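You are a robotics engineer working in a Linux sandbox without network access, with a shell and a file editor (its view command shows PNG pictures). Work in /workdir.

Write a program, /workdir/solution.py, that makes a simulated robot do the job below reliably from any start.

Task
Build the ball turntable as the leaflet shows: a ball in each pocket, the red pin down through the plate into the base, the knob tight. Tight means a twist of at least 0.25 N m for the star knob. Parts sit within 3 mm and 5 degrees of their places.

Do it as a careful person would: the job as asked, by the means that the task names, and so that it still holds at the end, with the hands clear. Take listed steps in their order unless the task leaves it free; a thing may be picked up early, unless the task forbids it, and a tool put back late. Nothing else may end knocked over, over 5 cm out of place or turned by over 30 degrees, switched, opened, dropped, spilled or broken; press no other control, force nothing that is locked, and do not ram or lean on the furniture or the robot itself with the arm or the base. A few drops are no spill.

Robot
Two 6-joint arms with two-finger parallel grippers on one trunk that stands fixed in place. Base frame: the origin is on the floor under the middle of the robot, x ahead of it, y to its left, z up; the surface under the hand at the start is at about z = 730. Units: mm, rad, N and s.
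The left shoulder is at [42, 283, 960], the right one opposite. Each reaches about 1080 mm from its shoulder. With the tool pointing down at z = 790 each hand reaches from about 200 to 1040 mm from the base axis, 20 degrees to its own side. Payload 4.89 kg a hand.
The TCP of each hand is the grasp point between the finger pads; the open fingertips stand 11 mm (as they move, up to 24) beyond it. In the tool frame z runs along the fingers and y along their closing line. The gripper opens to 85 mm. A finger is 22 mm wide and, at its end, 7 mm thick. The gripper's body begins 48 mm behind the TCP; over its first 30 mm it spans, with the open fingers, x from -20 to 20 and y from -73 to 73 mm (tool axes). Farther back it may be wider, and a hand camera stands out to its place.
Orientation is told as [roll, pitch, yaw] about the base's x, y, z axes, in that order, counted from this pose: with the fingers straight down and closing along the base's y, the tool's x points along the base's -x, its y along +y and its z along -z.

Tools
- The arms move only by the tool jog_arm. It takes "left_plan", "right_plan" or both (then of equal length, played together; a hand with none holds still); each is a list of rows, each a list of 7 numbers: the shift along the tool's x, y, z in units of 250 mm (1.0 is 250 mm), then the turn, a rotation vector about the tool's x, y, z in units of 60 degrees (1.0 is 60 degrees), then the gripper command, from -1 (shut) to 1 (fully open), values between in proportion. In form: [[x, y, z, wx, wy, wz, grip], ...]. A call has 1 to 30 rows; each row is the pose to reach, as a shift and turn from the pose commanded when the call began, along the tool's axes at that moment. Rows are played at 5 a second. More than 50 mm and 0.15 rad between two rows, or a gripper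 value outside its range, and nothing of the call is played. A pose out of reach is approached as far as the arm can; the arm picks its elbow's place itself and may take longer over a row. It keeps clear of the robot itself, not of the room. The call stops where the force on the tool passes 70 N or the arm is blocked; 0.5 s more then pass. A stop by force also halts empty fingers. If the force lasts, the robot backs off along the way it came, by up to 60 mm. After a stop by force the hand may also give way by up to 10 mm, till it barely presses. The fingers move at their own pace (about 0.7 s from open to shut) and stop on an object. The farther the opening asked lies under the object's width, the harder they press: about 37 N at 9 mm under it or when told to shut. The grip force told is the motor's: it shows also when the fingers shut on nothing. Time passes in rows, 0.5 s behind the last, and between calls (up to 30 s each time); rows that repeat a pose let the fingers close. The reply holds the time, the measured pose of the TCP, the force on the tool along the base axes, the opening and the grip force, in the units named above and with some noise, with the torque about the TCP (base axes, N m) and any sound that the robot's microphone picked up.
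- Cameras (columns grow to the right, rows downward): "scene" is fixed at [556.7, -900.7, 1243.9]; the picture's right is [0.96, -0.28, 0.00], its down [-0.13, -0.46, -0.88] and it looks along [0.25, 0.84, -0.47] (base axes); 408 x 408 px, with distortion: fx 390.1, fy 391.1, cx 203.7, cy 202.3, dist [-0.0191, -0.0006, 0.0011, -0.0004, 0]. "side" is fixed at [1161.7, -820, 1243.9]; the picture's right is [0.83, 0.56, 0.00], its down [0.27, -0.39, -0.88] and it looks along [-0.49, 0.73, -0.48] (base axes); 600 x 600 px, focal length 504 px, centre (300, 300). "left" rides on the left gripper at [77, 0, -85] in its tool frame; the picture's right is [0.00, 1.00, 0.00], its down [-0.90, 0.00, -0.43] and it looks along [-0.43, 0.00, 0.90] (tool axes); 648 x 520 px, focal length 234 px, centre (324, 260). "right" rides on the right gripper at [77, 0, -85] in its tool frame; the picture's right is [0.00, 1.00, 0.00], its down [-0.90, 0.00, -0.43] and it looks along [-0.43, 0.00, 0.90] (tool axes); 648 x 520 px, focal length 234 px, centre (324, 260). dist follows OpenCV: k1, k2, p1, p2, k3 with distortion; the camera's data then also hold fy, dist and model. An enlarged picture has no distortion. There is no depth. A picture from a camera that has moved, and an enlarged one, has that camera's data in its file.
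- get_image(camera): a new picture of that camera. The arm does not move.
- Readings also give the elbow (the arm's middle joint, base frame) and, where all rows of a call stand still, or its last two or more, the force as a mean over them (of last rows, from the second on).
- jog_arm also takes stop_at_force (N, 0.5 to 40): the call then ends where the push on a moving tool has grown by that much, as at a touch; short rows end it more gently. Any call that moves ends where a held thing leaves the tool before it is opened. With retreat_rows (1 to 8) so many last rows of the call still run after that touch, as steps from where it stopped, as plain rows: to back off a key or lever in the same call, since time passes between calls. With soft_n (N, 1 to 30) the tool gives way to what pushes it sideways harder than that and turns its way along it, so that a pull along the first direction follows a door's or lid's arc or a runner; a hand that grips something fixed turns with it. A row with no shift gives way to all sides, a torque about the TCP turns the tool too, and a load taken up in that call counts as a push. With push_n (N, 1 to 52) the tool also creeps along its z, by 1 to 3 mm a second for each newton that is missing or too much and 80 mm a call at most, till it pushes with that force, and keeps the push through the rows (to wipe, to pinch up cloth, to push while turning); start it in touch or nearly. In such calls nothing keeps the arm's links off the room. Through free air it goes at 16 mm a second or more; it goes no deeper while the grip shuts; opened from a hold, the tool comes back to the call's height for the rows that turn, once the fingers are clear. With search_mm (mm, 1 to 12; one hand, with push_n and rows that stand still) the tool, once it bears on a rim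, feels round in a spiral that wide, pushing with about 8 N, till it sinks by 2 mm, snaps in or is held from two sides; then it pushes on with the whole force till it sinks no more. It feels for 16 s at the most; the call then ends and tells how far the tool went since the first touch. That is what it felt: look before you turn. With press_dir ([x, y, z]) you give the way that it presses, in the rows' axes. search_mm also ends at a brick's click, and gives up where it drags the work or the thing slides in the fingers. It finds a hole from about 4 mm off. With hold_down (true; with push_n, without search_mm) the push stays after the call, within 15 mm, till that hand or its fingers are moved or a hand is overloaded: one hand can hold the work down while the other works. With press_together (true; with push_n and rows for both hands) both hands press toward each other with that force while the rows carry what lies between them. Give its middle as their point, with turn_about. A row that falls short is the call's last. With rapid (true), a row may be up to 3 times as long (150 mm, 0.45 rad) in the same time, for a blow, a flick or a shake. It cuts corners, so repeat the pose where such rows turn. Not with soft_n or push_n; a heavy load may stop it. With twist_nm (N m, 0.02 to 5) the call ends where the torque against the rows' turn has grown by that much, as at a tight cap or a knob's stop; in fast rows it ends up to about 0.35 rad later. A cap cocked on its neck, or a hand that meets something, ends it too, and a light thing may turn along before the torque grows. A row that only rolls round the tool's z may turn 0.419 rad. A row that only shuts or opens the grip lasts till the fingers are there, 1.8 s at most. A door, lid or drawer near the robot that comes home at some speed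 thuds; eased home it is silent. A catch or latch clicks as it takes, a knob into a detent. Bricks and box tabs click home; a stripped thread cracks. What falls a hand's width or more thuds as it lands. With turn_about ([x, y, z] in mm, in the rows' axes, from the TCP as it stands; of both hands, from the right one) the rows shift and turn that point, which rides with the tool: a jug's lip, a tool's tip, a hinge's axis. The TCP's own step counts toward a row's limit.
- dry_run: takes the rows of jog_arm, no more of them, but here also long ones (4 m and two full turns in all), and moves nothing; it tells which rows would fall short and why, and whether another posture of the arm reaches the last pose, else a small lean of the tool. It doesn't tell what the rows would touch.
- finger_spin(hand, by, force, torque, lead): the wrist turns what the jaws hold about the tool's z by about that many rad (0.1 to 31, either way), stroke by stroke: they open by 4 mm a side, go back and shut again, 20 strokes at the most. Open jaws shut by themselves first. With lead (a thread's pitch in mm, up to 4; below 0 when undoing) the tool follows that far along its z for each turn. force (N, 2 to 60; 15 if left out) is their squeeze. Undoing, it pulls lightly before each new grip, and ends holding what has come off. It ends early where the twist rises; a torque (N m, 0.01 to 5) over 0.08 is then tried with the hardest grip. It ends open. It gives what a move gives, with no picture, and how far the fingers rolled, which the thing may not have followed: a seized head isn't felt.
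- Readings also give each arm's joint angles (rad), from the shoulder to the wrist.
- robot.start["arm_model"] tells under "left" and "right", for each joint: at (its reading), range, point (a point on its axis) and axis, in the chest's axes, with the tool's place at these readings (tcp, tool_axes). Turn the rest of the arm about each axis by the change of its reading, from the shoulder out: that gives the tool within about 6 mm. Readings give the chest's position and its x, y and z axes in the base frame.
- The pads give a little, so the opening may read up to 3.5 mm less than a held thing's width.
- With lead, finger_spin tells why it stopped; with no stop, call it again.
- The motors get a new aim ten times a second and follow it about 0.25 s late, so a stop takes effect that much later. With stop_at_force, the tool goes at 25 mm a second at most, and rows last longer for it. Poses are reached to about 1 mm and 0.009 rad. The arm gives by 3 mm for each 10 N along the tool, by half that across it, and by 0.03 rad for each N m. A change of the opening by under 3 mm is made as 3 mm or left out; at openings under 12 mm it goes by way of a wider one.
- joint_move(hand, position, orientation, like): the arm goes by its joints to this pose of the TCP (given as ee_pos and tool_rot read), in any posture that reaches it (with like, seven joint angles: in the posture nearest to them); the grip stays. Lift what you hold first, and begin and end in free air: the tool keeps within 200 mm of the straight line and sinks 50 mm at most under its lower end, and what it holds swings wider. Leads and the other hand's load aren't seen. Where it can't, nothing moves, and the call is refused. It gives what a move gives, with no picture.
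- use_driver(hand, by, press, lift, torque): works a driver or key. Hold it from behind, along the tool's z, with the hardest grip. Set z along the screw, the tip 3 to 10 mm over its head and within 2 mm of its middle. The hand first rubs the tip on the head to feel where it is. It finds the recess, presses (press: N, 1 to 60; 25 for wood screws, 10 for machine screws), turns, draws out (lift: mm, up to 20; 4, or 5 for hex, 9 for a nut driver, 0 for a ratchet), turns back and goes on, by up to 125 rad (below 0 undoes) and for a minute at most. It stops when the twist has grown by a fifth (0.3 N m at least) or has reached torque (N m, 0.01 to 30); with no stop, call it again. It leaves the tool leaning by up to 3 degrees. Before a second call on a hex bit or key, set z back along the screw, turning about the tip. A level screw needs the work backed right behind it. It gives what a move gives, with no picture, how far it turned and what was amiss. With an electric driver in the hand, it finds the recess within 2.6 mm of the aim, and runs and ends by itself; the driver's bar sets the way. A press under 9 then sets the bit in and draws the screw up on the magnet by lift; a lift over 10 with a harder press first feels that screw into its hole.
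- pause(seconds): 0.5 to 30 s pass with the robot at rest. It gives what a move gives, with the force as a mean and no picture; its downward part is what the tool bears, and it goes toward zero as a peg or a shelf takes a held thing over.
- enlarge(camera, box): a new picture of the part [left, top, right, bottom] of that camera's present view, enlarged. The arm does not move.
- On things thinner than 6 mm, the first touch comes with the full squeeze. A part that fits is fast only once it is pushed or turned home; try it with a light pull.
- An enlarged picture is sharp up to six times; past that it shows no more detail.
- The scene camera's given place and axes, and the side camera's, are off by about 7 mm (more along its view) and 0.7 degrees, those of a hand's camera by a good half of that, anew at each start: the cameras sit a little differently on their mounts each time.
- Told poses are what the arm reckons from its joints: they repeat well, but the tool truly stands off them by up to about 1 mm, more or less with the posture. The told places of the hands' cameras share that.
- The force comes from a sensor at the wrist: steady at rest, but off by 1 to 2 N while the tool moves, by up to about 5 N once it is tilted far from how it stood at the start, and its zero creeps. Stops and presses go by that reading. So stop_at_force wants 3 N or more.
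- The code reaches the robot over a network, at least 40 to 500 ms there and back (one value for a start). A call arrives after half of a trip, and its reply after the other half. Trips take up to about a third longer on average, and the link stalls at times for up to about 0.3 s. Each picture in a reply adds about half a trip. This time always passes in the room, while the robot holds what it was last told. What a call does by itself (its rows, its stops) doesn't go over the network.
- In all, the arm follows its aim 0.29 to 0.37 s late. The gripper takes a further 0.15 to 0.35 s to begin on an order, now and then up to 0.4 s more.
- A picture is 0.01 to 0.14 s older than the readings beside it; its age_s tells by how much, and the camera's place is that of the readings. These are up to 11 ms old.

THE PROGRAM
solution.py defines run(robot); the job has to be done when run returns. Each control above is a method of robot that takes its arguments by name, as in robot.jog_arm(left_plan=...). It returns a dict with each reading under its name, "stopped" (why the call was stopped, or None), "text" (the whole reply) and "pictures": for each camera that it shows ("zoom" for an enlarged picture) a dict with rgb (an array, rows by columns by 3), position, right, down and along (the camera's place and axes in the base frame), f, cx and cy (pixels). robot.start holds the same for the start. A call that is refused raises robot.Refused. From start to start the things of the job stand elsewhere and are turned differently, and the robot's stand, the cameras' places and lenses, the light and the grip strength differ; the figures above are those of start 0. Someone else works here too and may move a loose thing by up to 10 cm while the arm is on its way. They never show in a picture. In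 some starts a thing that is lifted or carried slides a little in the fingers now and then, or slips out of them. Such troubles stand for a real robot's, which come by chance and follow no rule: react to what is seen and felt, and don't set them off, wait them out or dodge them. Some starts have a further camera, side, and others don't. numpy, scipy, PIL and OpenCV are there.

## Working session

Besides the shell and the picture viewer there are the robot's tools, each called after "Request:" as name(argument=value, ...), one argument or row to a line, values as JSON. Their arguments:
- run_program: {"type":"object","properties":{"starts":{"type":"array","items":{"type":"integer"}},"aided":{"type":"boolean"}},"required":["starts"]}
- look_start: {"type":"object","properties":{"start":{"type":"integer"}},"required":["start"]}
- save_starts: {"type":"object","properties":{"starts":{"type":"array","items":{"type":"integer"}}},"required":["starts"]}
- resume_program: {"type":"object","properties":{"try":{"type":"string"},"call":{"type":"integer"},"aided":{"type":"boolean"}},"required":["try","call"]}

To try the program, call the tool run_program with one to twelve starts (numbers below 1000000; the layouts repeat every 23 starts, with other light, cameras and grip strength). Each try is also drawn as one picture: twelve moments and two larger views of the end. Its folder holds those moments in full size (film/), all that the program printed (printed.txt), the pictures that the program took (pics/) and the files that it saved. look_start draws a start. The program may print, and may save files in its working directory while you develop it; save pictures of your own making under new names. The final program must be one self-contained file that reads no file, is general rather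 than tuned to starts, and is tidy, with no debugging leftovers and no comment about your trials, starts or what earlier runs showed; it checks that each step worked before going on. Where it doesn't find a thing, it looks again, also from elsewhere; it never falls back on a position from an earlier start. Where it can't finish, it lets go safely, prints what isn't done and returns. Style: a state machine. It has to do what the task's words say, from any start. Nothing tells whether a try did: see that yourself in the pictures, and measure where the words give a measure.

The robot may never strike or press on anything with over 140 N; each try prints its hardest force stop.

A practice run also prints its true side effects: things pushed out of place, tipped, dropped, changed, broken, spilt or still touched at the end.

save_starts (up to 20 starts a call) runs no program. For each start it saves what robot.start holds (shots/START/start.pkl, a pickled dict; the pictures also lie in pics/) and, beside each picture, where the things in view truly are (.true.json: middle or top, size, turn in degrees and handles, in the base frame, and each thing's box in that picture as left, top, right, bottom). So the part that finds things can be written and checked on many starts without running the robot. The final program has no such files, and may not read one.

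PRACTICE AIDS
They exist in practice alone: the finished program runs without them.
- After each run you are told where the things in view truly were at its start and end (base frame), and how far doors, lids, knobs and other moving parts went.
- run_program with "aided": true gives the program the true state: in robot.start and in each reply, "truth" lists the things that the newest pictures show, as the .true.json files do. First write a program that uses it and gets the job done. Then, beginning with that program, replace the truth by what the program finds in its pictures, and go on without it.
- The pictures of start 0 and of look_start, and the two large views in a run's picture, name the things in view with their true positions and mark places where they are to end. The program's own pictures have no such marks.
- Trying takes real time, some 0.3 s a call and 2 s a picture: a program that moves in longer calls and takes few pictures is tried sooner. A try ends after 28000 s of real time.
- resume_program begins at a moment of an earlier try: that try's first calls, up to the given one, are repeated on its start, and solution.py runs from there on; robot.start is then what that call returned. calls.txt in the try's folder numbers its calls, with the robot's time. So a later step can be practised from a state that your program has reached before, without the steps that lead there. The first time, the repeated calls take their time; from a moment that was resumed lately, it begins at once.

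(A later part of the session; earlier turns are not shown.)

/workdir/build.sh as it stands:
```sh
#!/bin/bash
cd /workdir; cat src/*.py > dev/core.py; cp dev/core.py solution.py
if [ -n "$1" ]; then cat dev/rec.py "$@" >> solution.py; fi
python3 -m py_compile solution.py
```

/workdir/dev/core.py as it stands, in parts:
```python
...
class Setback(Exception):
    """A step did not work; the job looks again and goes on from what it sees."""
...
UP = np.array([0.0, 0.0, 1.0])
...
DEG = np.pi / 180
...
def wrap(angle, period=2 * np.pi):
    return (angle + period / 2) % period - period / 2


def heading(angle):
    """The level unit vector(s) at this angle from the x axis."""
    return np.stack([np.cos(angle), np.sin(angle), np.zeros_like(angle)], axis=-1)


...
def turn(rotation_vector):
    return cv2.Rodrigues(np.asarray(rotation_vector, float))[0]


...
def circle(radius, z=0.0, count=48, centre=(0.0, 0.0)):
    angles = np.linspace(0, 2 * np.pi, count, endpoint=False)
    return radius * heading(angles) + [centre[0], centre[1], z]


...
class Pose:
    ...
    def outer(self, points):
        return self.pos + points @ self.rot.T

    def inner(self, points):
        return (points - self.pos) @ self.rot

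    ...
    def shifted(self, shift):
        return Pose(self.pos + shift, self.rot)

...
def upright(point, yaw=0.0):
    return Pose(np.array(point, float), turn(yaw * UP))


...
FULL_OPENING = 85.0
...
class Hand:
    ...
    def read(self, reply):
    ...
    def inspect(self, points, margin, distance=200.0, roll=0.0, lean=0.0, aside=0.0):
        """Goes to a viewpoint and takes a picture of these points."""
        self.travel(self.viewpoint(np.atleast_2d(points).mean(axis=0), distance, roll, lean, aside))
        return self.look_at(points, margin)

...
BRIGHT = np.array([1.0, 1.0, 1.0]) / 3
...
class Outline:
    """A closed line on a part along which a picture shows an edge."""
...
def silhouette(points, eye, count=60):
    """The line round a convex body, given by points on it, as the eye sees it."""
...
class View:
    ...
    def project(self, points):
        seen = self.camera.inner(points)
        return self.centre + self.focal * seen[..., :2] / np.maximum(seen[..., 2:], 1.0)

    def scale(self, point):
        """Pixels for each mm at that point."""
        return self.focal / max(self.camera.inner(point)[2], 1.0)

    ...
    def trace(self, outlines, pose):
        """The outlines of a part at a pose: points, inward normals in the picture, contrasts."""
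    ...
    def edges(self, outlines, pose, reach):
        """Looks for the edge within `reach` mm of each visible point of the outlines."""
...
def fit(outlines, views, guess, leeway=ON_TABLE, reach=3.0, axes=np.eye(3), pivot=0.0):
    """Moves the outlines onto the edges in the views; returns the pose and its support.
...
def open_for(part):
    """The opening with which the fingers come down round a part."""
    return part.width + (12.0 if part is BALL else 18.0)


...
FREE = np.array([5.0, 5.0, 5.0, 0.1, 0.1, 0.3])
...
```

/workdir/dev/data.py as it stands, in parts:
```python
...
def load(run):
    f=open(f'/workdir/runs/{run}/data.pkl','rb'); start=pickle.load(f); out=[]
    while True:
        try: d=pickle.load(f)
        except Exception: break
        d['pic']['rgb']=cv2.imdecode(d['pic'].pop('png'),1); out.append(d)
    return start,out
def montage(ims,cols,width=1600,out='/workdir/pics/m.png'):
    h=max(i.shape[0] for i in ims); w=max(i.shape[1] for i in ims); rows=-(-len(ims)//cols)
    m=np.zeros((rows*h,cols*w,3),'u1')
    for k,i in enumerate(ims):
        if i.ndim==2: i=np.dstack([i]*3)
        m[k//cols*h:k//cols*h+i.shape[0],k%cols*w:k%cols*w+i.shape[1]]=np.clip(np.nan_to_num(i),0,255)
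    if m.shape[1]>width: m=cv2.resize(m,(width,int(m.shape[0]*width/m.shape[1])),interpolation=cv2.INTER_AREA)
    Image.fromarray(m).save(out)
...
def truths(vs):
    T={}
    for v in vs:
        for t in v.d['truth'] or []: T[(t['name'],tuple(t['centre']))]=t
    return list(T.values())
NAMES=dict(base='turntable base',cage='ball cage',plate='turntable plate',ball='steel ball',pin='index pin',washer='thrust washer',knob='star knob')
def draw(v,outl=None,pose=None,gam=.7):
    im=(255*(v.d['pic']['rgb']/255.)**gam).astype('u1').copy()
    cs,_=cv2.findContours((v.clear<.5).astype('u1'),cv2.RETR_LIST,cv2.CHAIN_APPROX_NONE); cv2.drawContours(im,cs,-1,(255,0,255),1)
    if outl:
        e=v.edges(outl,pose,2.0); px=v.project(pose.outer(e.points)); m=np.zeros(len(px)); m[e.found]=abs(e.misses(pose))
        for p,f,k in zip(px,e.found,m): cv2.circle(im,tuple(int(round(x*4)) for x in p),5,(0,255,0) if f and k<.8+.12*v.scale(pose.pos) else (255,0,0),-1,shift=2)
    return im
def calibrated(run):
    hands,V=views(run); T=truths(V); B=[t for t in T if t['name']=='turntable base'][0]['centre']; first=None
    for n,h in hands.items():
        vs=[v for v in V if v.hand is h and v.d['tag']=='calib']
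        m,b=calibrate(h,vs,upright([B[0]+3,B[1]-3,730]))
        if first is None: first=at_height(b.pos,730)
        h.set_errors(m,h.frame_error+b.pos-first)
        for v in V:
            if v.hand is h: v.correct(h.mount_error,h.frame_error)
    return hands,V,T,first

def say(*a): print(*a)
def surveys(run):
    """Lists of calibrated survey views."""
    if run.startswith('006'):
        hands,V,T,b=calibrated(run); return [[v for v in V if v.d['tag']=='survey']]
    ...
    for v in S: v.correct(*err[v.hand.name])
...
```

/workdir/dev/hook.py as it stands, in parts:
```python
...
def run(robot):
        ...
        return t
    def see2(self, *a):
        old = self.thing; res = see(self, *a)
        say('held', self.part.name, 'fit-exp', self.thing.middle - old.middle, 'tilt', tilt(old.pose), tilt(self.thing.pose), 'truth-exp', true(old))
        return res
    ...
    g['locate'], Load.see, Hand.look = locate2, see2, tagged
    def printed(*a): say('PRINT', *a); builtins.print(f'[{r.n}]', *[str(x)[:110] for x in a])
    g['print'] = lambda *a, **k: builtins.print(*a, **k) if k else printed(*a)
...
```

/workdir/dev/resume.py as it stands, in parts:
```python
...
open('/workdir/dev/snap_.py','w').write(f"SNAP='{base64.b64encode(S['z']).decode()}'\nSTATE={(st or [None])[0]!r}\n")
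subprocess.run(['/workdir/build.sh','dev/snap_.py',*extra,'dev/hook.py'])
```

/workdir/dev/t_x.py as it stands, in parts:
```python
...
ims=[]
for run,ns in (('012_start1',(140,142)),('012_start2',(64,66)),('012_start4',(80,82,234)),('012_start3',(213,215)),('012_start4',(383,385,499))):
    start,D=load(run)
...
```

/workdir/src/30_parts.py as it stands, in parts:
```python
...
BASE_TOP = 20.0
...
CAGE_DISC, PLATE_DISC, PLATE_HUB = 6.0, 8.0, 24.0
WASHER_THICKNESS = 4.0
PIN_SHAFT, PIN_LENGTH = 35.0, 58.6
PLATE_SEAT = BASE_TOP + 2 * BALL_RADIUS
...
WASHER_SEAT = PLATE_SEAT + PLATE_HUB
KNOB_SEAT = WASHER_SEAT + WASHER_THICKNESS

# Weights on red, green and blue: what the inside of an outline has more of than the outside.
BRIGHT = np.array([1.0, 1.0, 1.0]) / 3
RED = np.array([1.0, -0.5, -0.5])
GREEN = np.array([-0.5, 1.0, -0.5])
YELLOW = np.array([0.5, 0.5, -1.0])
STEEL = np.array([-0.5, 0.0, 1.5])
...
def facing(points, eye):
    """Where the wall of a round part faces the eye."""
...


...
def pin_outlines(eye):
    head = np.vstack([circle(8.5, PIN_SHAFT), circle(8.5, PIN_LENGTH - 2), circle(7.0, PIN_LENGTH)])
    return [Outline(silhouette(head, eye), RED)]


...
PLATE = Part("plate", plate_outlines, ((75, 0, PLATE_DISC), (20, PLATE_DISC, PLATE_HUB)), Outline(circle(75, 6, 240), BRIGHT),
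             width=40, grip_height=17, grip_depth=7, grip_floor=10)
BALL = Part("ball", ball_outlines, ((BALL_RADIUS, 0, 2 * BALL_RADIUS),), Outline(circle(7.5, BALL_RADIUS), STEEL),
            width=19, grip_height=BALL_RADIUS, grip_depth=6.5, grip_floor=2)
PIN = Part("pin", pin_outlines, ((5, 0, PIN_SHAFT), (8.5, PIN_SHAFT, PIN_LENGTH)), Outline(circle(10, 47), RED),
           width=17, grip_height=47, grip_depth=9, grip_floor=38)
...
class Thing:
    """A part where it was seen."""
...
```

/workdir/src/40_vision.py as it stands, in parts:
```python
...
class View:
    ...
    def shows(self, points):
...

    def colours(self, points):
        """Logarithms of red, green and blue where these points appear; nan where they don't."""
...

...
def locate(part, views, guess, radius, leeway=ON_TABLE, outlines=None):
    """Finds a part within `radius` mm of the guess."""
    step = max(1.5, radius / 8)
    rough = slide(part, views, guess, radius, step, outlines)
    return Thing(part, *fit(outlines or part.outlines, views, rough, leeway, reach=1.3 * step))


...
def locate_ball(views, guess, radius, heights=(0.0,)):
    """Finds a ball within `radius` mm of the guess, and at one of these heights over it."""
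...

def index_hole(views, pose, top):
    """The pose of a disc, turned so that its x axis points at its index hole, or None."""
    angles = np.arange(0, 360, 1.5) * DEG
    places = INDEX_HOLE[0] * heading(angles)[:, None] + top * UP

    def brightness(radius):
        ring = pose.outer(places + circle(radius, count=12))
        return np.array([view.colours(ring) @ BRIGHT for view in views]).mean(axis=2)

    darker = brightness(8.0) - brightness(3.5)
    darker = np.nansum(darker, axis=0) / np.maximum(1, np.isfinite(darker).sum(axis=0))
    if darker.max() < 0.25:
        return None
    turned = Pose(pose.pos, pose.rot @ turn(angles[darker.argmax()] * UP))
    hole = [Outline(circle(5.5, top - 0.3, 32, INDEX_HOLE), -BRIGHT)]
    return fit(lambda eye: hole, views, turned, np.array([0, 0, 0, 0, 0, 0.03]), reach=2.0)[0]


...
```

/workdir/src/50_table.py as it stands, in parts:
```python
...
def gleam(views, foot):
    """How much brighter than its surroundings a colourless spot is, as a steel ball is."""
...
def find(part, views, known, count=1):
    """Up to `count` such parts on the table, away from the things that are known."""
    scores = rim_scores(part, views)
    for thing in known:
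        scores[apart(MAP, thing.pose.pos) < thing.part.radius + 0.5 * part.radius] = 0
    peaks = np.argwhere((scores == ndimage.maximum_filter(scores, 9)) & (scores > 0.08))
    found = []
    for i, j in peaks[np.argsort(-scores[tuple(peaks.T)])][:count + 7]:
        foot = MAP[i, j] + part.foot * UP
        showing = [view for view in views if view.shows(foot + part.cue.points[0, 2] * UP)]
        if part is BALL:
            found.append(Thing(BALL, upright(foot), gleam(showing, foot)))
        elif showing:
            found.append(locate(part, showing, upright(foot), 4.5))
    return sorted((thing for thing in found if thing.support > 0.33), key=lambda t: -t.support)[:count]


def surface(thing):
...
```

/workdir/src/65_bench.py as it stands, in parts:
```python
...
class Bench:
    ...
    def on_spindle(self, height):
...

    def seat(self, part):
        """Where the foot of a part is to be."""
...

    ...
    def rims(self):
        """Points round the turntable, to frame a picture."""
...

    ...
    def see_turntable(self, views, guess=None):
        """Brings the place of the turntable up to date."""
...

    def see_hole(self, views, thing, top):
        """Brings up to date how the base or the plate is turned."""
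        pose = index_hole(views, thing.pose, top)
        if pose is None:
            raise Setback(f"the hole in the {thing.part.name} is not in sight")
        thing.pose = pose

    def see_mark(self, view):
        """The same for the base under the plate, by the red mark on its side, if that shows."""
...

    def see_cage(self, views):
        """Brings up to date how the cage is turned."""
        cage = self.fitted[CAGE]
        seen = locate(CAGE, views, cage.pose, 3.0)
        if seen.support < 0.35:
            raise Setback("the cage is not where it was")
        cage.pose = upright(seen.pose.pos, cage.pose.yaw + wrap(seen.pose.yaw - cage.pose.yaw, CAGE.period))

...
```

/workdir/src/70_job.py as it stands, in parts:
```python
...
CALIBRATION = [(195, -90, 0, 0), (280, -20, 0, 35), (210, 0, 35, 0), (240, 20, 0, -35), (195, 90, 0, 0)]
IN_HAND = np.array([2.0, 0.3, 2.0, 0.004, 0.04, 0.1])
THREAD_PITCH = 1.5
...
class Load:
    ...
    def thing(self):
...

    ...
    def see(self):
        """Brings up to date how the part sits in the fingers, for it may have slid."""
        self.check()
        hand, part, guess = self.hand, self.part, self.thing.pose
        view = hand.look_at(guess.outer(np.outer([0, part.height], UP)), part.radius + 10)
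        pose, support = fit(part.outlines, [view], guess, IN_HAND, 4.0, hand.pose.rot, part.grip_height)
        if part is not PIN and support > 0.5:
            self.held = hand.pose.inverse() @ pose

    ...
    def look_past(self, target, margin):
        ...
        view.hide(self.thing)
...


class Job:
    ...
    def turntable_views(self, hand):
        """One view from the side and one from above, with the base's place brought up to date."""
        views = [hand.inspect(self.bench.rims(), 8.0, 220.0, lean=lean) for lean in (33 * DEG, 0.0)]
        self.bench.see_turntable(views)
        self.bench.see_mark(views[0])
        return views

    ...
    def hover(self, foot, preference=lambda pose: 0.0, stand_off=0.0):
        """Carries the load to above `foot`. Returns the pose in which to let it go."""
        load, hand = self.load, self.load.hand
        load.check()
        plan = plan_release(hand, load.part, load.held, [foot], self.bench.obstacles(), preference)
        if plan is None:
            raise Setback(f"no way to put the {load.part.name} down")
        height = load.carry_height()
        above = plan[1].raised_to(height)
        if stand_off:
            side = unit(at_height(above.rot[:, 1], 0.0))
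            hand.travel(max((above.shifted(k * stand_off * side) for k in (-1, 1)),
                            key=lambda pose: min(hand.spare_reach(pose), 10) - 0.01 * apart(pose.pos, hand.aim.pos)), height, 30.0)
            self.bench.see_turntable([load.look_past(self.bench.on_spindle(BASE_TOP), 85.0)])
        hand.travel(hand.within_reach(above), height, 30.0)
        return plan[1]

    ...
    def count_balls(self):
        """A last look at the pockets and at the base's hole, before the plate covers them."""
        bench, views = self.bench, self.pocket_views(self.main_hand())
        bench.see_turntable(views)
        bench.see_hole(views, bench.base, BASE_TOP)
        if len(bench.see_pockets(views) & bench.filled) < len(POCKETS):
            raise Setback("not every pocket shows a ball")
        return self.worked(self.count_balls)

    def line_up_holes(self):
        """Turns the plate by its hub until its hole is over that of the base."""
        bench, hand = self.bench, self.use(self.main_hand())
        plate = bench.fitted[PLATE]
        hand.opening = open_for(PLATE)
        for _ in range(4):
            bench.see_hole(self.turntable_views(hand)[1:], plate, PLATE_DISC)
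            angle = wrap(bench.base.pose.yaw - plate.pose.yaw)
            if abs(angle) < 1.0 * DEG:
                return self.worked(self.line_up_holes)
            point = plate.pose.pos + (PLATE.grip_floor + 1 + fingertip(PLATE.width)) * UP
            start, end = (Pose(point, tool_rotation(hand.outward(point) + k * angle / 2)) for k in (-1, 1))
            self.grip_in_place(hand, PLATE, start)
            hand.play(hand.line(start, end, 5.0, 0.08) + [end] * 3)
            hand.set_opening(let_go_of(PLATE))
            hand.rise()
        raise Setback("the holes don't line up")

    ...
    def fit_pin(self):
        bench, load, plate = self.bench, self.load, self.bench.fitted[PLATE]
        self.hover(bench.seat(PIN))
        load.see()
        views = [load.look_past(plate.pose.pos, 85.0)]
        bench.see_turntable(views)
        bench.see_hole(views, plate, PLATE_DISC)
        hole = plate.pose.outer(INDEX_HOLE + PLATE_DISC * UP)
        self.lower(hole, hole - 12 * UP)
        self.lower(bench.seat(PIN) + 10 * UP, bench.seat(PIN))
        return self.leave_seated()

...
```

```bash
cd /workdir && python3 - <<'E'
import re
def sub(f,a,b,n=1):
    s=open(f).read(); assert a in s,(f,a); open(f,'w').write(s.replace(a,b) if n==0 else s.replace(a,b,n))
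s=open('src/40_vision.py').read()
i=s.index('def index_hole'); j=s.index('def calibrate')
s=s[:i]+'''def red_mark(views, pose, mark):
    """The pose of a disc, turned so that its x axis points at its red mark; or None."""
    angles = np.arange(0, 360, 0.25) * DEG
    places = np.array([radius * heading(angles) + z * UP for radius, z in mark])
    redness = []
    for view in views:
        shown = facing(places[0], pose.inner(view.camera.pos)) | (mark is not SIDE_MARK)
        redness.extend(np.where(shown, view.colours(pose.outer(places)) @ RED, np.nan))
    redness = np.ma.masked_invalid(np.clip(redness, 0.1, 0.7)).mean(axis=0).filled(np.nan)
    redness = np.nan_to_num(redness - np.maximum(np.roll(redness, 16), np.roll(redness, -16)))
    peak = ndimage.uniform_filter1d(redness, 9, mode="wrap").argmax()
    if redness[peak] < 0.15:
        return None
    offsets = wrap(angles - angles[peak])
    weights = np.maximum(redness, 0) * (np.abs(offsets) < 3 * DEG)
    return Pose(pose.pos, pose.rot @ turn((angles[peak] + np.average(offsets, weights=weights)) * UP))


'''+s[j:]
s=s.replace('''    """Finds a part within `radius` mm of the guess."""
''','''    """Finds a part within `radius` mm of the guess."""
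    if part is BALL:
        return locate_ball(views, guess, radius)
''')
open('src/40_vision.py','w').write(s)
sub('src/30_parts.py','KNOB_SEAT = WASHER_SEAT + WASHER_THICKNESS\n','''KNOB_SEAT = WASHER_SEAT + WASHER_THICKNESS

# The red marks beside the index holes, as radii and heights.
BASE_MARK = [(radius, BASE_TOP) for radius in (72.4, 73.1, 73.8)]
SIDE_MARK = [(75.0, z) for z in (6.0, 10.0, 14.0)]
PLATE_MARK = [(radius, PLATE_DISC) for radius in (72.4, 73.1, 73.8)]
''')
s=open('src/65_bench.py').read()
i=s.index('    def see_hole'); j=s.index('    def see_cage')
s=s[:i]+'''    def see_hole(self, views, thing):
        """Brings up to date how the base or the plate is turned."""
        pose = red_mark(views, thing.pose, BASE_MARK if thing is self.base else PLATE_MARK)
        if pose is None:
            raise Setback(f"the hole in the {thing.part.name} is not in sight")
        thing.pose = pose

    def see_side_mark(self, views):
        """The same for the base under the plate, if the mark on its side shows."""
        self.base.pose = red_mark(views, self.base.pose, SIDE_MARK) or self.base.pose

'''+s[j:]
open('src/65_bench.py','w').write(s)
sub('src/70_job.py','self.bench.see_mark(views[0])','self.bench.see_side_mark(views[:1])')
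sub('src/70_job.py','bench.see_hole(views, bench.base, BASE_TOP)','bench.see_hole(views, bench.base)')
sub('src/70_job.py','bench.see_hole(self.turntable_views(hand)[1:], plate, PLATE_DISC)','bench.see_hole(self.turntable_views(hand), plate)')
sub('src/70_job.py','''        hand.opening = open_for(PLATE)
        for _ in range(4):
''','''        for _ in range(4):
''')
sub('src/70_job.py','''        views = [hand.inspect(self.bench.rims(), 8.0, 220.0, lean=lean)''','''        hand.opening = FULL_OPENING
        views = [hand.inspect(self.bench.rims(), 8.0, 220.0, lean=lean)''')
sub('src/70_job.py','''        self.hover(bench.seat(PIN))
        load.see()
        views = [load.look_past(plate.pose.pos, 85.0)]
        bench.see_turntable(views)
        bench.see_hole(views, plate, PLATE_DISC)
''','''        self.hover(bench.seat(PIN), stand_off=60.0)
        load.see()
''')
sub('src/70_job.py','''            self.bench.see_turntable([load.look_past(self.bench.on_spindle(BASE_TOP), 85.0)])
''','''            views = [load.look_past(self.bench.on_spindle(BASE_TOP), 85.0)]
            self.bench.see_turntable(views)
            if load.part is PIN:
                self.bench.see_hole(views, self.bench.fitted[PLATE])
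''')
sub('src/50_table.py','''        if part is BALL:
            found.append(Thing(BALL, upright(foot), gleam(showing, foot)))
        elif showing:
            found.append(locate(part, showing, upright(foot), 4.5))
''','''        if showing:
            found.append(locate(part, showing, upright(foot), 4.5))
            if part is BALL:
                found[-1].support += 0.3 * gleam(showing, foot) - 0.15
''')
sub('dev/hook.py',"def printed(*a): say('PRINT', *a); builtins.print(f'[{r.n}]', *[str(x)[:110] for x in a])","def printed(*a): say('PRINT', *a)")
E
./build.sh && cat > dev/t_m.py <<'E'
from data import *
for run in ('012_start3','012_start4'):
    hands,V=views(run)
    for v in V:
        t=v.d['tag']; T={x['name']:x for x in v.d['truth'] or []}
        if not (t.startswith(('pocket_views<count','turntable_views')) or 'fit_pin' in t): continue
        B=[x for w in V for x in w.d['truth'] or [] if x['name']=='turntable base'][0]['centre']
        b=upright([B[0],B[1]-.5,730]); p=upright([B[0],B[1]-.5,769])
        f=lambda q: q and round(q.yaw/DEG,1)
        print(run,v.d['n'],t[:30],'top',f(red_mark([v],b,BASE_MARK)),'side',f(red_mark([v],b,SIDE_MARK)),'plate',f(red_mark([v],p,PLATE_MARK)),T.get('turntable plate',{}).get('yaw'))
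E
cd dev && python3 t_m.py; cat t_s.py
```

```text
012_start3 187 pocket_views<count_balls top 179.7 side 179.7 plate None -175.0
012_start3 189 pocket_views<count_balls top 179.7 side None plate None -175.0
012_start3 213 turntable_views<line_up_holes top 179.8 side 179.7 plate 81.2 172.0
012_start3 215 turntable_views<line_up_holes top 72.6 side None plate None 172.0
012_start3 238 turntable_views<line_up_holes top 179.8 side 179.8 plate 81.0 172.0
012_start3 240 turntable_views<line_up_holes top 72.5 side None plate None 172.0
012_start3 263 turntable_views<line_up_holes top 179.8 side 179.7 plate 81.2 172.0
012_start3 265 turntable_views<line_up_holes top 72.5 side None plate None 172.0
012_start3 288 turntable_views<line_up_holes top 179.8 side 179.8 plate 81.1 172.0
012_start3 290 turntable_views<line_up_holes top 72.5 side None plate None 172.0
012_start3 313 turntable_views<line_up_holes top 179.8 side 179.8 plate 80.9 172.0
012_start3 315 turntable_views<line_up_holes top 72.5 side None plate None 172.0
012_start3 338 turntable_views<line_up_holes top 179.6 side 179.6 plate 81.2 172.0
012_start3 340 turntable_views<line_up_holes top 72.6 side None plate None 172.0
012_start4 309 pocket_views<count_balls top -179.7 side -179.2 plate None 110.0
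012_start4 311 pocket_views<count_balls top -179.5 side None plate None 110.0
012_start4 335 turntable_views<line_up_holes top -179.8 side 179.9 plate 6.7 97.0
012_start4 337 turntable_views<line_up_holes top None side None plate 6.5 97.0
012_start4 348 turntable_views<line_up_holes top -179.4 side -179.8 plate 176.0 -95.0
012_start4 350 turntable_views<line_up_holes top 172.8 side None plate 175.9 -95.0
012_start4 359 turntable_views<line_up_holes top -179.5 side -179.9 plate -179.0 -90.0
012_start4 361 turntable_views<line_up_holes top 178.4 side None plate -179.2 -90.0
012_start4 370 see<fit_pin top None side None plate None -90.0
012_start4 371 look_past<fit_pin top -179.6 side -179.8 plate -179.2 -90.0
012_start4 380 leave_seated<fit_pin top -179.5 side -179.4 plate 179.9 -90.0
012_start4 382 leave_seated<fit_pin top -179.7 side None plate -179.8 -90.0
from data import *
import sys,time
for run in sys.argv[1:]:
  for S in surveys(run)[:2]:
    T=truths(S); B=np.array([t['centre'] for t in T if t['name']=='steel ball' and t['centre'][2]<745])
    big=[(np.array(t['centre']),t['size'][0]/2) for t in T if t['name'] in NAMES.values() and t['name']!='steel ball']
    sc=rim_scores(BALL,S)
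    for c,r in big: sc[apart(MAP,c)<r+5]=0
    peaks=np.argwhere((sc==ndimage.maximum_filter(sc,9))&(sc>0.03)); peaks=peaks[np.argsort(-sc[tuple(peaks.T)])][:25]
    R=[]; t0=time.time()
    for k,(i,j) in enumerate(peaks):
        f=MAP[i,j]; vs=[v for v in S if v.shows(f+9.5*UP)]
        if not vs: continue
        b=locate_ball(vs,upright(f),4.); R.append([apart(B,b.pose.pos).min(),k,sc[i,j],b.support,gleam(vs,b.pose.pos)])
    R=np.array(R); t=R[:,0]<5
    print(run,t.sum(),len(B),'rank',R[t,1].max(),'err',R[t,0].max().round(1),'true min',R[t,2:].min(0),'false max',R[~t,2:].max(0),round(time.time()-t0,1))
```

```bash
cd /workdir && sed -i 's/redness - np.maximum(np.roll(redness, 16), np.roll(redness, -16))/redness - np.fmax(np.roll(redness, 16), np.roll(redness, -16))/' src/40_vision.py && ./build.sh && cat > dev/t_w2.py <<'E'
from data import *
hands,V=views('012_start4')
ims=[]
for v in V:
    if v.d['n'] in (335,337,370,371,380,382): print(v.d['n'],v.d['tag']); ims.append(draw(v))
montage(ims,3,1500)
E
cd dev && python3 t_w2.py
```

```text
335 turntable_views<line_up_holes
337 turntable_views<line_up_holes
370 see<fit_pin
371 look_past<fit_pin
380 leave_seated<fit_pin
382 leave_seated<fit_pin
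```

View /workdir/pics/m.png

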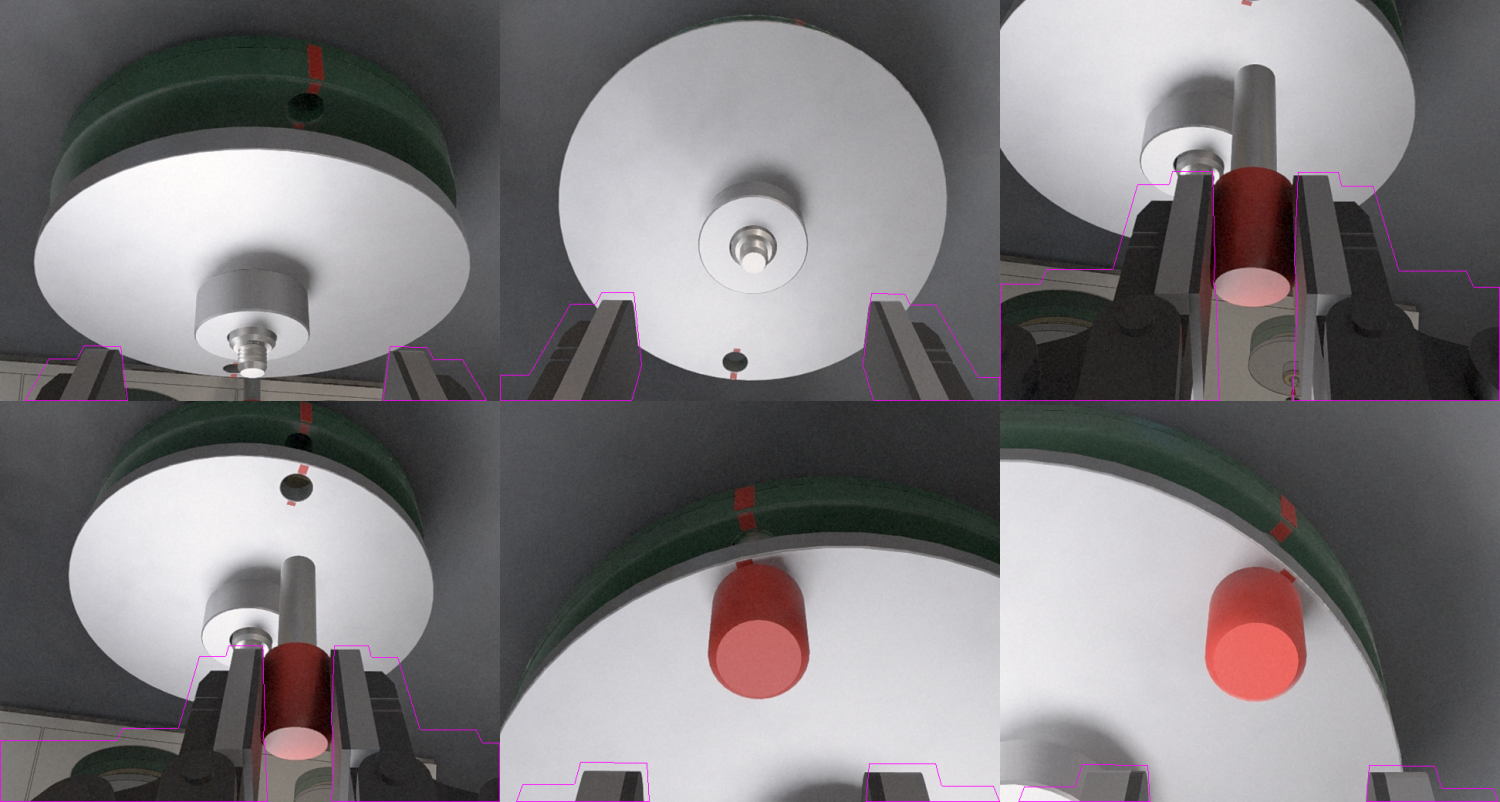

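```bash
cd /workdir && python3 - <<'E'
def sub(f,a,b,n=1):
    s=open(f).read(); assert a in s,(f,a); open(f,'w').write(s.replace(a,b) if n==0 else s.replace(a,b,n))
sub('src/70_job.py','''        self.hover(bench.seat(PIN), stand_off=60.0)
        load.see()
''','''        self.hover(bench.seat(PIN))
        load.see()
        views = [load.look_past(plate.pose.pos, 85.0)]
        bench.see_turntable(views)
        bench.see_hole(views, plate)
''')
sub('src/70_job.py','''            views = [load.look_past(self.bench.on_spindle(BASE_TOP), 85.0)]
            self.bench.see_turntable(views)
            if load.part is PIN:
                self.bench.see_hole(views, self.bench.fitted[PLATE])
''','''            self.bench.see_turntable([load.look_past(self.bench.on_spindle(BASE_TOP), 85.0)])
''')
E
cat > dev/t_p2.py <<'E'
from data import *
hands,V=views('012_start4'); ims=[]
for v in V:
    n=v.d['n']
    if n in (363,365,370,380,382):
        pose={363:upright([986.8,-60.1,730]),365:upright([986.8,-60.1,730]),380:upright([785,-93,742]),382:upright([785,-93,742])}.get(n)
        if n==370: l=v.d['load']; pose=v.tool@Pose(l[1],l[2])
        im=draw(v); 
        for r,z in ((5,0),(5,35),(8.5,35),(8.5,56.6),(7,58.6)):
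            for p in v.project(pose.outer(circle(r,z,40))): cv2.circle(im,tuple(int(round(x*4)) for x in p),3,(0,255,255),-1,shift=2)
        c=v.project(pose.outer(30*UP)).astype(int); h=int(38*v.scale(pose.outer(30*UP)))
        im=cv2.copyMakeBorder(im,400,400,400,400,0)[c[1]+400-h:c[1]+400+h,c[0]+400-h//2:c[0]+400+h//2]
        ims.append(cv2.resize(im,(320,640),interpolation=cv2.INTER_CUBIC))
montage(ims,5,1600)
E
cd dev && python3 t_p2.py
```

```text
(no output)
```

View /workdir/pics/m.png

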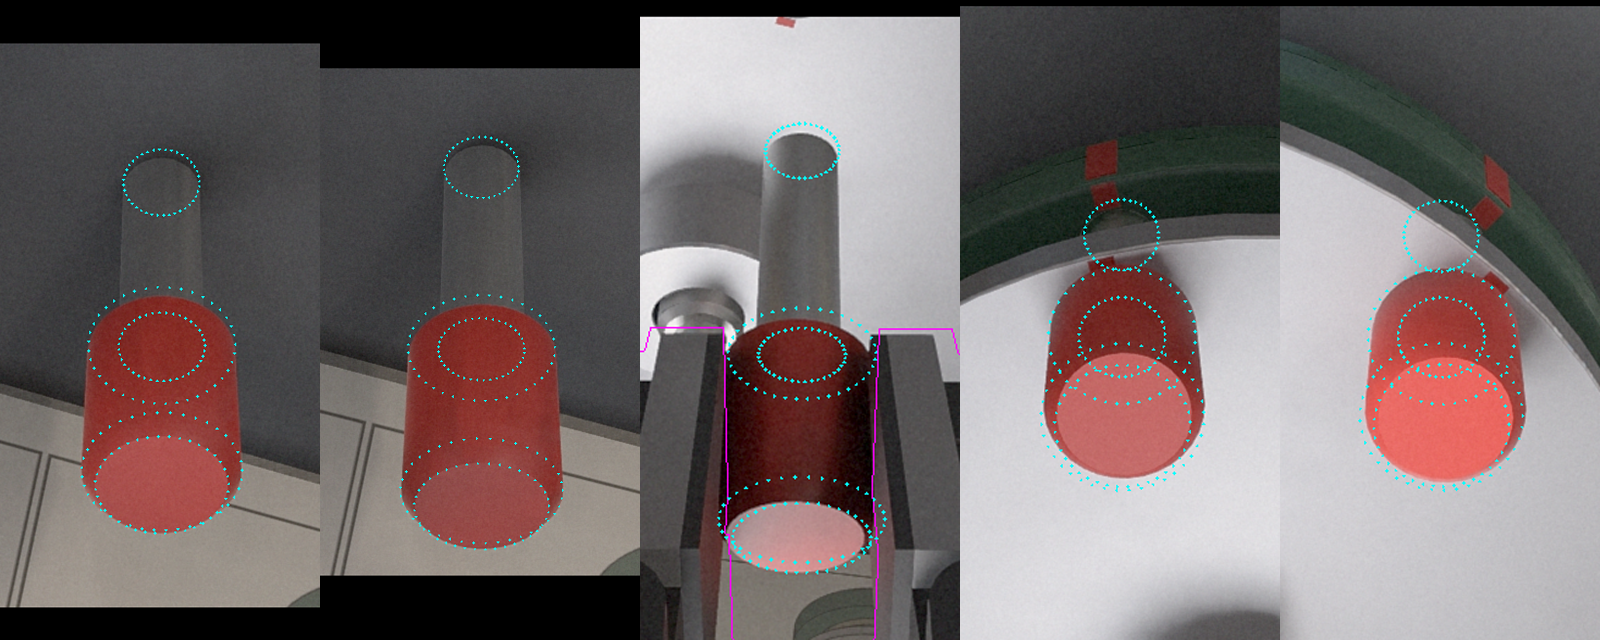

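```bash
cd /workdir && cat > dev/t_p3.py <<'E'
from data import *
import glob,os
groups=[]
for run in ['012_start4','012_start3','012_start1','012_start2']:
    hands,V=views(run)
    groups.append(([v for v in V if v.d['n'] in (363,365)],upright([986.8,-60.1,730]),np.array([1,1,0,0,0,0.]))) if run=='012_start4' else 0
    groups.append(([v for v in V if v.d['n'] in (380,382)],upright([785,-93,741]),np.array([1,1,0,0.03,0.03,0.]))) if run=='012_start4' else 0
    S=surveys(run)[0]; P=[t for t in truths(S) if t['name']=='index pin'][0]; print(P)
    c=np.array(P['centre'],float); groups.append(([v for v in S if v.shows(c)],upright([c[0],c[1],730]),np.array([1,1,0,0,0,0.])))
def model(p):
    r,z0,z1,rt,zt,rs,zs=p
    def f(eye):
        head=np.vstack([circle(r,z0),circle(r,z1),circle(rt,zt)]); top=circle(rt,zt,30)
        shaft=silhouette(np.vstack([circle(rs,zs),circle(rs,z0)]),eye,40)
        return [Outline(silhouette(head,eye),RED),Outline(top,BRIGHT,facing(top,eye)),Outline(shaft,None,shaft[:,2]<26)]
    return f
p0=np.array([8.5,37,56.6,7.2,58.3,5,1.5]); p=p0.copy()
for it in range(4):
    poses=[fit(model(p),vs,g,l,2.0) for vs,g,l in groups]
    E=[[v.edges(model(p),q[0],1.0) for v in vs] for (vs,_,_),q in zip(groups,poses)]
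    def res(x):
        out=[]
        for k,(es,(q,_),(vs,_,l)) in enumerate(zip(E,poses,groups)):
            d=x[7+4*k:11+4*k]; qq=Pose(q.pos+[d[0],d[1],0],turn([d[2]*l[3],d[3]*l[4],0])@q.rot)
            for e in es:
                pts,nor,_=e.view.trace(model(x[:7]),q); vis=keep[id(e)]
                if len(pts)!=len(vis): out.append(np.zeros(e.found.sum())); continue
                out.append(np.sum((e.view.project(qq.outer(pts[vis]))-e.places)*e.normals,1)[e.found])
        return np.concatenate(out+[(x[:7]-p0)*.5,x[7:]*.1])
    keep={id(e):e.view.shows(q[0].outer(e.view.trace(model(p),q[0])[0])) for es,q in zip(E,poses) for e in es}
    x=least_squares(res,np.r_[p,np.zeros(4*len(groups))],loss='cauchy',f_scale=.5,diff_step=1e-4).x; p=x[:7]; print(p,[round(q[1],2) for q in poses])
for (vs,g,l) in groups:
    q,s=fit(model(p),vs,g,FREE,2.0); print(q.pos-g.pos,q.axis/DEG,s)
hands,V=views('012_start4'); v=[v for v in V if v.d['n']==370][0]; l=v.d['load']; g=v.tool@Pose(l[1],l[2])
for sh in ([0,0,0],[2,0,0],[0,0,3],[-2,0,2]):
  q,s=fit(model(p),[v],g.shifted(sh),np.array([4,.3,4,.004,.1,0]),4.0,v.tool.rot,47); print('hand',v.tool.inner(q.pos)-l[1],q.axis/DEG,s)
E
./build.sh; cd dev && python3 t_p3.py
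```

```text
{'name': 'index pin', 'centre': [988.0, -59.0, 759.0], 'size': [17.0, 17.0, 59.0], 'yaw': 143.0, 'tilt': 0, 'foot_top_z': [730.0, 789.0]}
{'name': 'index pin', 'centre': [969.0, -124.0, 759.0], 'size': [17.0, 17.0, 59.0], 'yaw': 62.0, 'tilt': 0, 'foot_top_z': [730.0, 789.0]}
{'name': 'index pin', 'centre': [742.0, -423.0, 759.0], 'size': [17.0, 17.0, 59.0], 'yaw': 15.0, 'tilt': 0, 'foot_top_z': [730.0, 789.0]}
{'name': 'index pin', 'centre': [703.0, -210.0, 759.0], 'size': [17.0, 17.0, 59.0], 'yaw': 39.0, 'tilt': 0, 'foot_top_z': [730.0, 789.0]}
[ 8.43 36.57 56.35  7.03 58.54  4.97  1.98] [np.float64(0.78), np.float64(0.55), np.float64(0.8), np.float64(0.85), np.float64(0.87), np.float64(0.91)]
[ 8.43 36.85 56.64  7.   58.74  4.96  2.32] [np.float64(0.98), np.float64(0.67), np.float64(0.79), np.float64(0.83), np.float64(0.86), np.float64(0.89)]
[ 8.44 36.69 56.46  7.01 58.62  4.97  2.13] [np.float64(0.99), np.float64(0.59), np.float64(0.81), np.float64(0.85), np.float64(0.87), np.float64(0.89)]
[ 8.44 36.64 56.41  7.02 58.6   4.97  2.08] [np.float64(0.99), np.float64(0.64), np.float64(0.8), np.float64(0.84), np.float64(0.86), np.float64(0.89)]
[-0.1   0.02 -0.07] [ 0.12  0.   57.3 ] 0.9895287958115183
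[-0.27  0.4  -0.65] [-0.12 -0.11 57.3 ] 0.7377049180327869
[-0.44 -1.44  0.67] [-0.77  0.48 57.29] 0.82689556509299
[0.78 0.37 0.56] [-0.92 -0.76 57.28] 0.8757396449704142
[0.95 0.2  0.17] [-0.53 -0.51 57.29] 0.8823529411764706
[ 1.51  0.68 -0.38] [-0.03 -0.3  57.29] 0.8964285714285715
hand [ 0.08 -0.19 -0.1 ] [ 0.08 -0.45 57.29] 0.8873239436619719
hand [ 0.07 -0.19 -0.1 ] [ 0.08 -0.45 57.29] 0.8873239436619719
hand [ 0.08 -0.2  -0.1 ] [ 0.08 -0.44 57.29] 0.9014084507042254
hand [ 0.07 -0.2  -0.1 ] [ 0.08 -0.44 57.29] 0.8873239436619719
```

```bash
cd /workdir && python3 - <<'E'
def sub(f,a,b,n=1):
    s=open(f).read(); assert a in s,(f,a); open(f,'w').write(s.replace(a,b) if n==0 else s.replace(a,b,n))
sub('src/30_parts.py','PIN_SHAFT, PIN_LENGTH = 35.0, 58.6','PIN_SHAFT, PIN_LENGTH = 36.6, 58.6')
sub('src/30_parts.py','''    head = np.vstack([circle(8.5, PIN_SHAFT), circle(8.5, PIN_LENGTH - 2), circle(7.0, PIN_LENGTH)])
    return [Outline(silhouette(head, eye), RED)]
''','''    top = circle(7.0, PIN_LENGTH, 30)
    head = silhouette(np.vstack([circle(8.45, PIN_SHAFT), circle(8.45, PIN_LENGTH - 2.2), top]), eye)
    shaft = silhouette(np.vstack([circle(5.0, 2.1), circle(5.0, PIN_SHAFT)]), eye, 40)
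    return [Outline(head, RED), Outline(top, BRIGHT, facing(top, eye)),
            Outline(shaft, shown=shaft[:, 2] < 26)]
''')
sub('src/70_job.py','if part is not PIN and support > 0.5:','if support > 0.5:')
sub('src/70_job.py','IN_HAND = np.array([2.0, 0.3, 2.0, 0.004, 0.04, 0.1])','IN_HAND = np.array([3.0, 0.3, 3.0, 0.004, 0.06, 0.1])')
sub('dev/hook.py',"def see2(self, *a):\n        old = self.thing; res = see(self, *a)\n","def see2(self, *a):\n        old = self.thing; res = see(self, *a)\n")
E
./build.sh dev/hook.py
```

```text
(no output)
```

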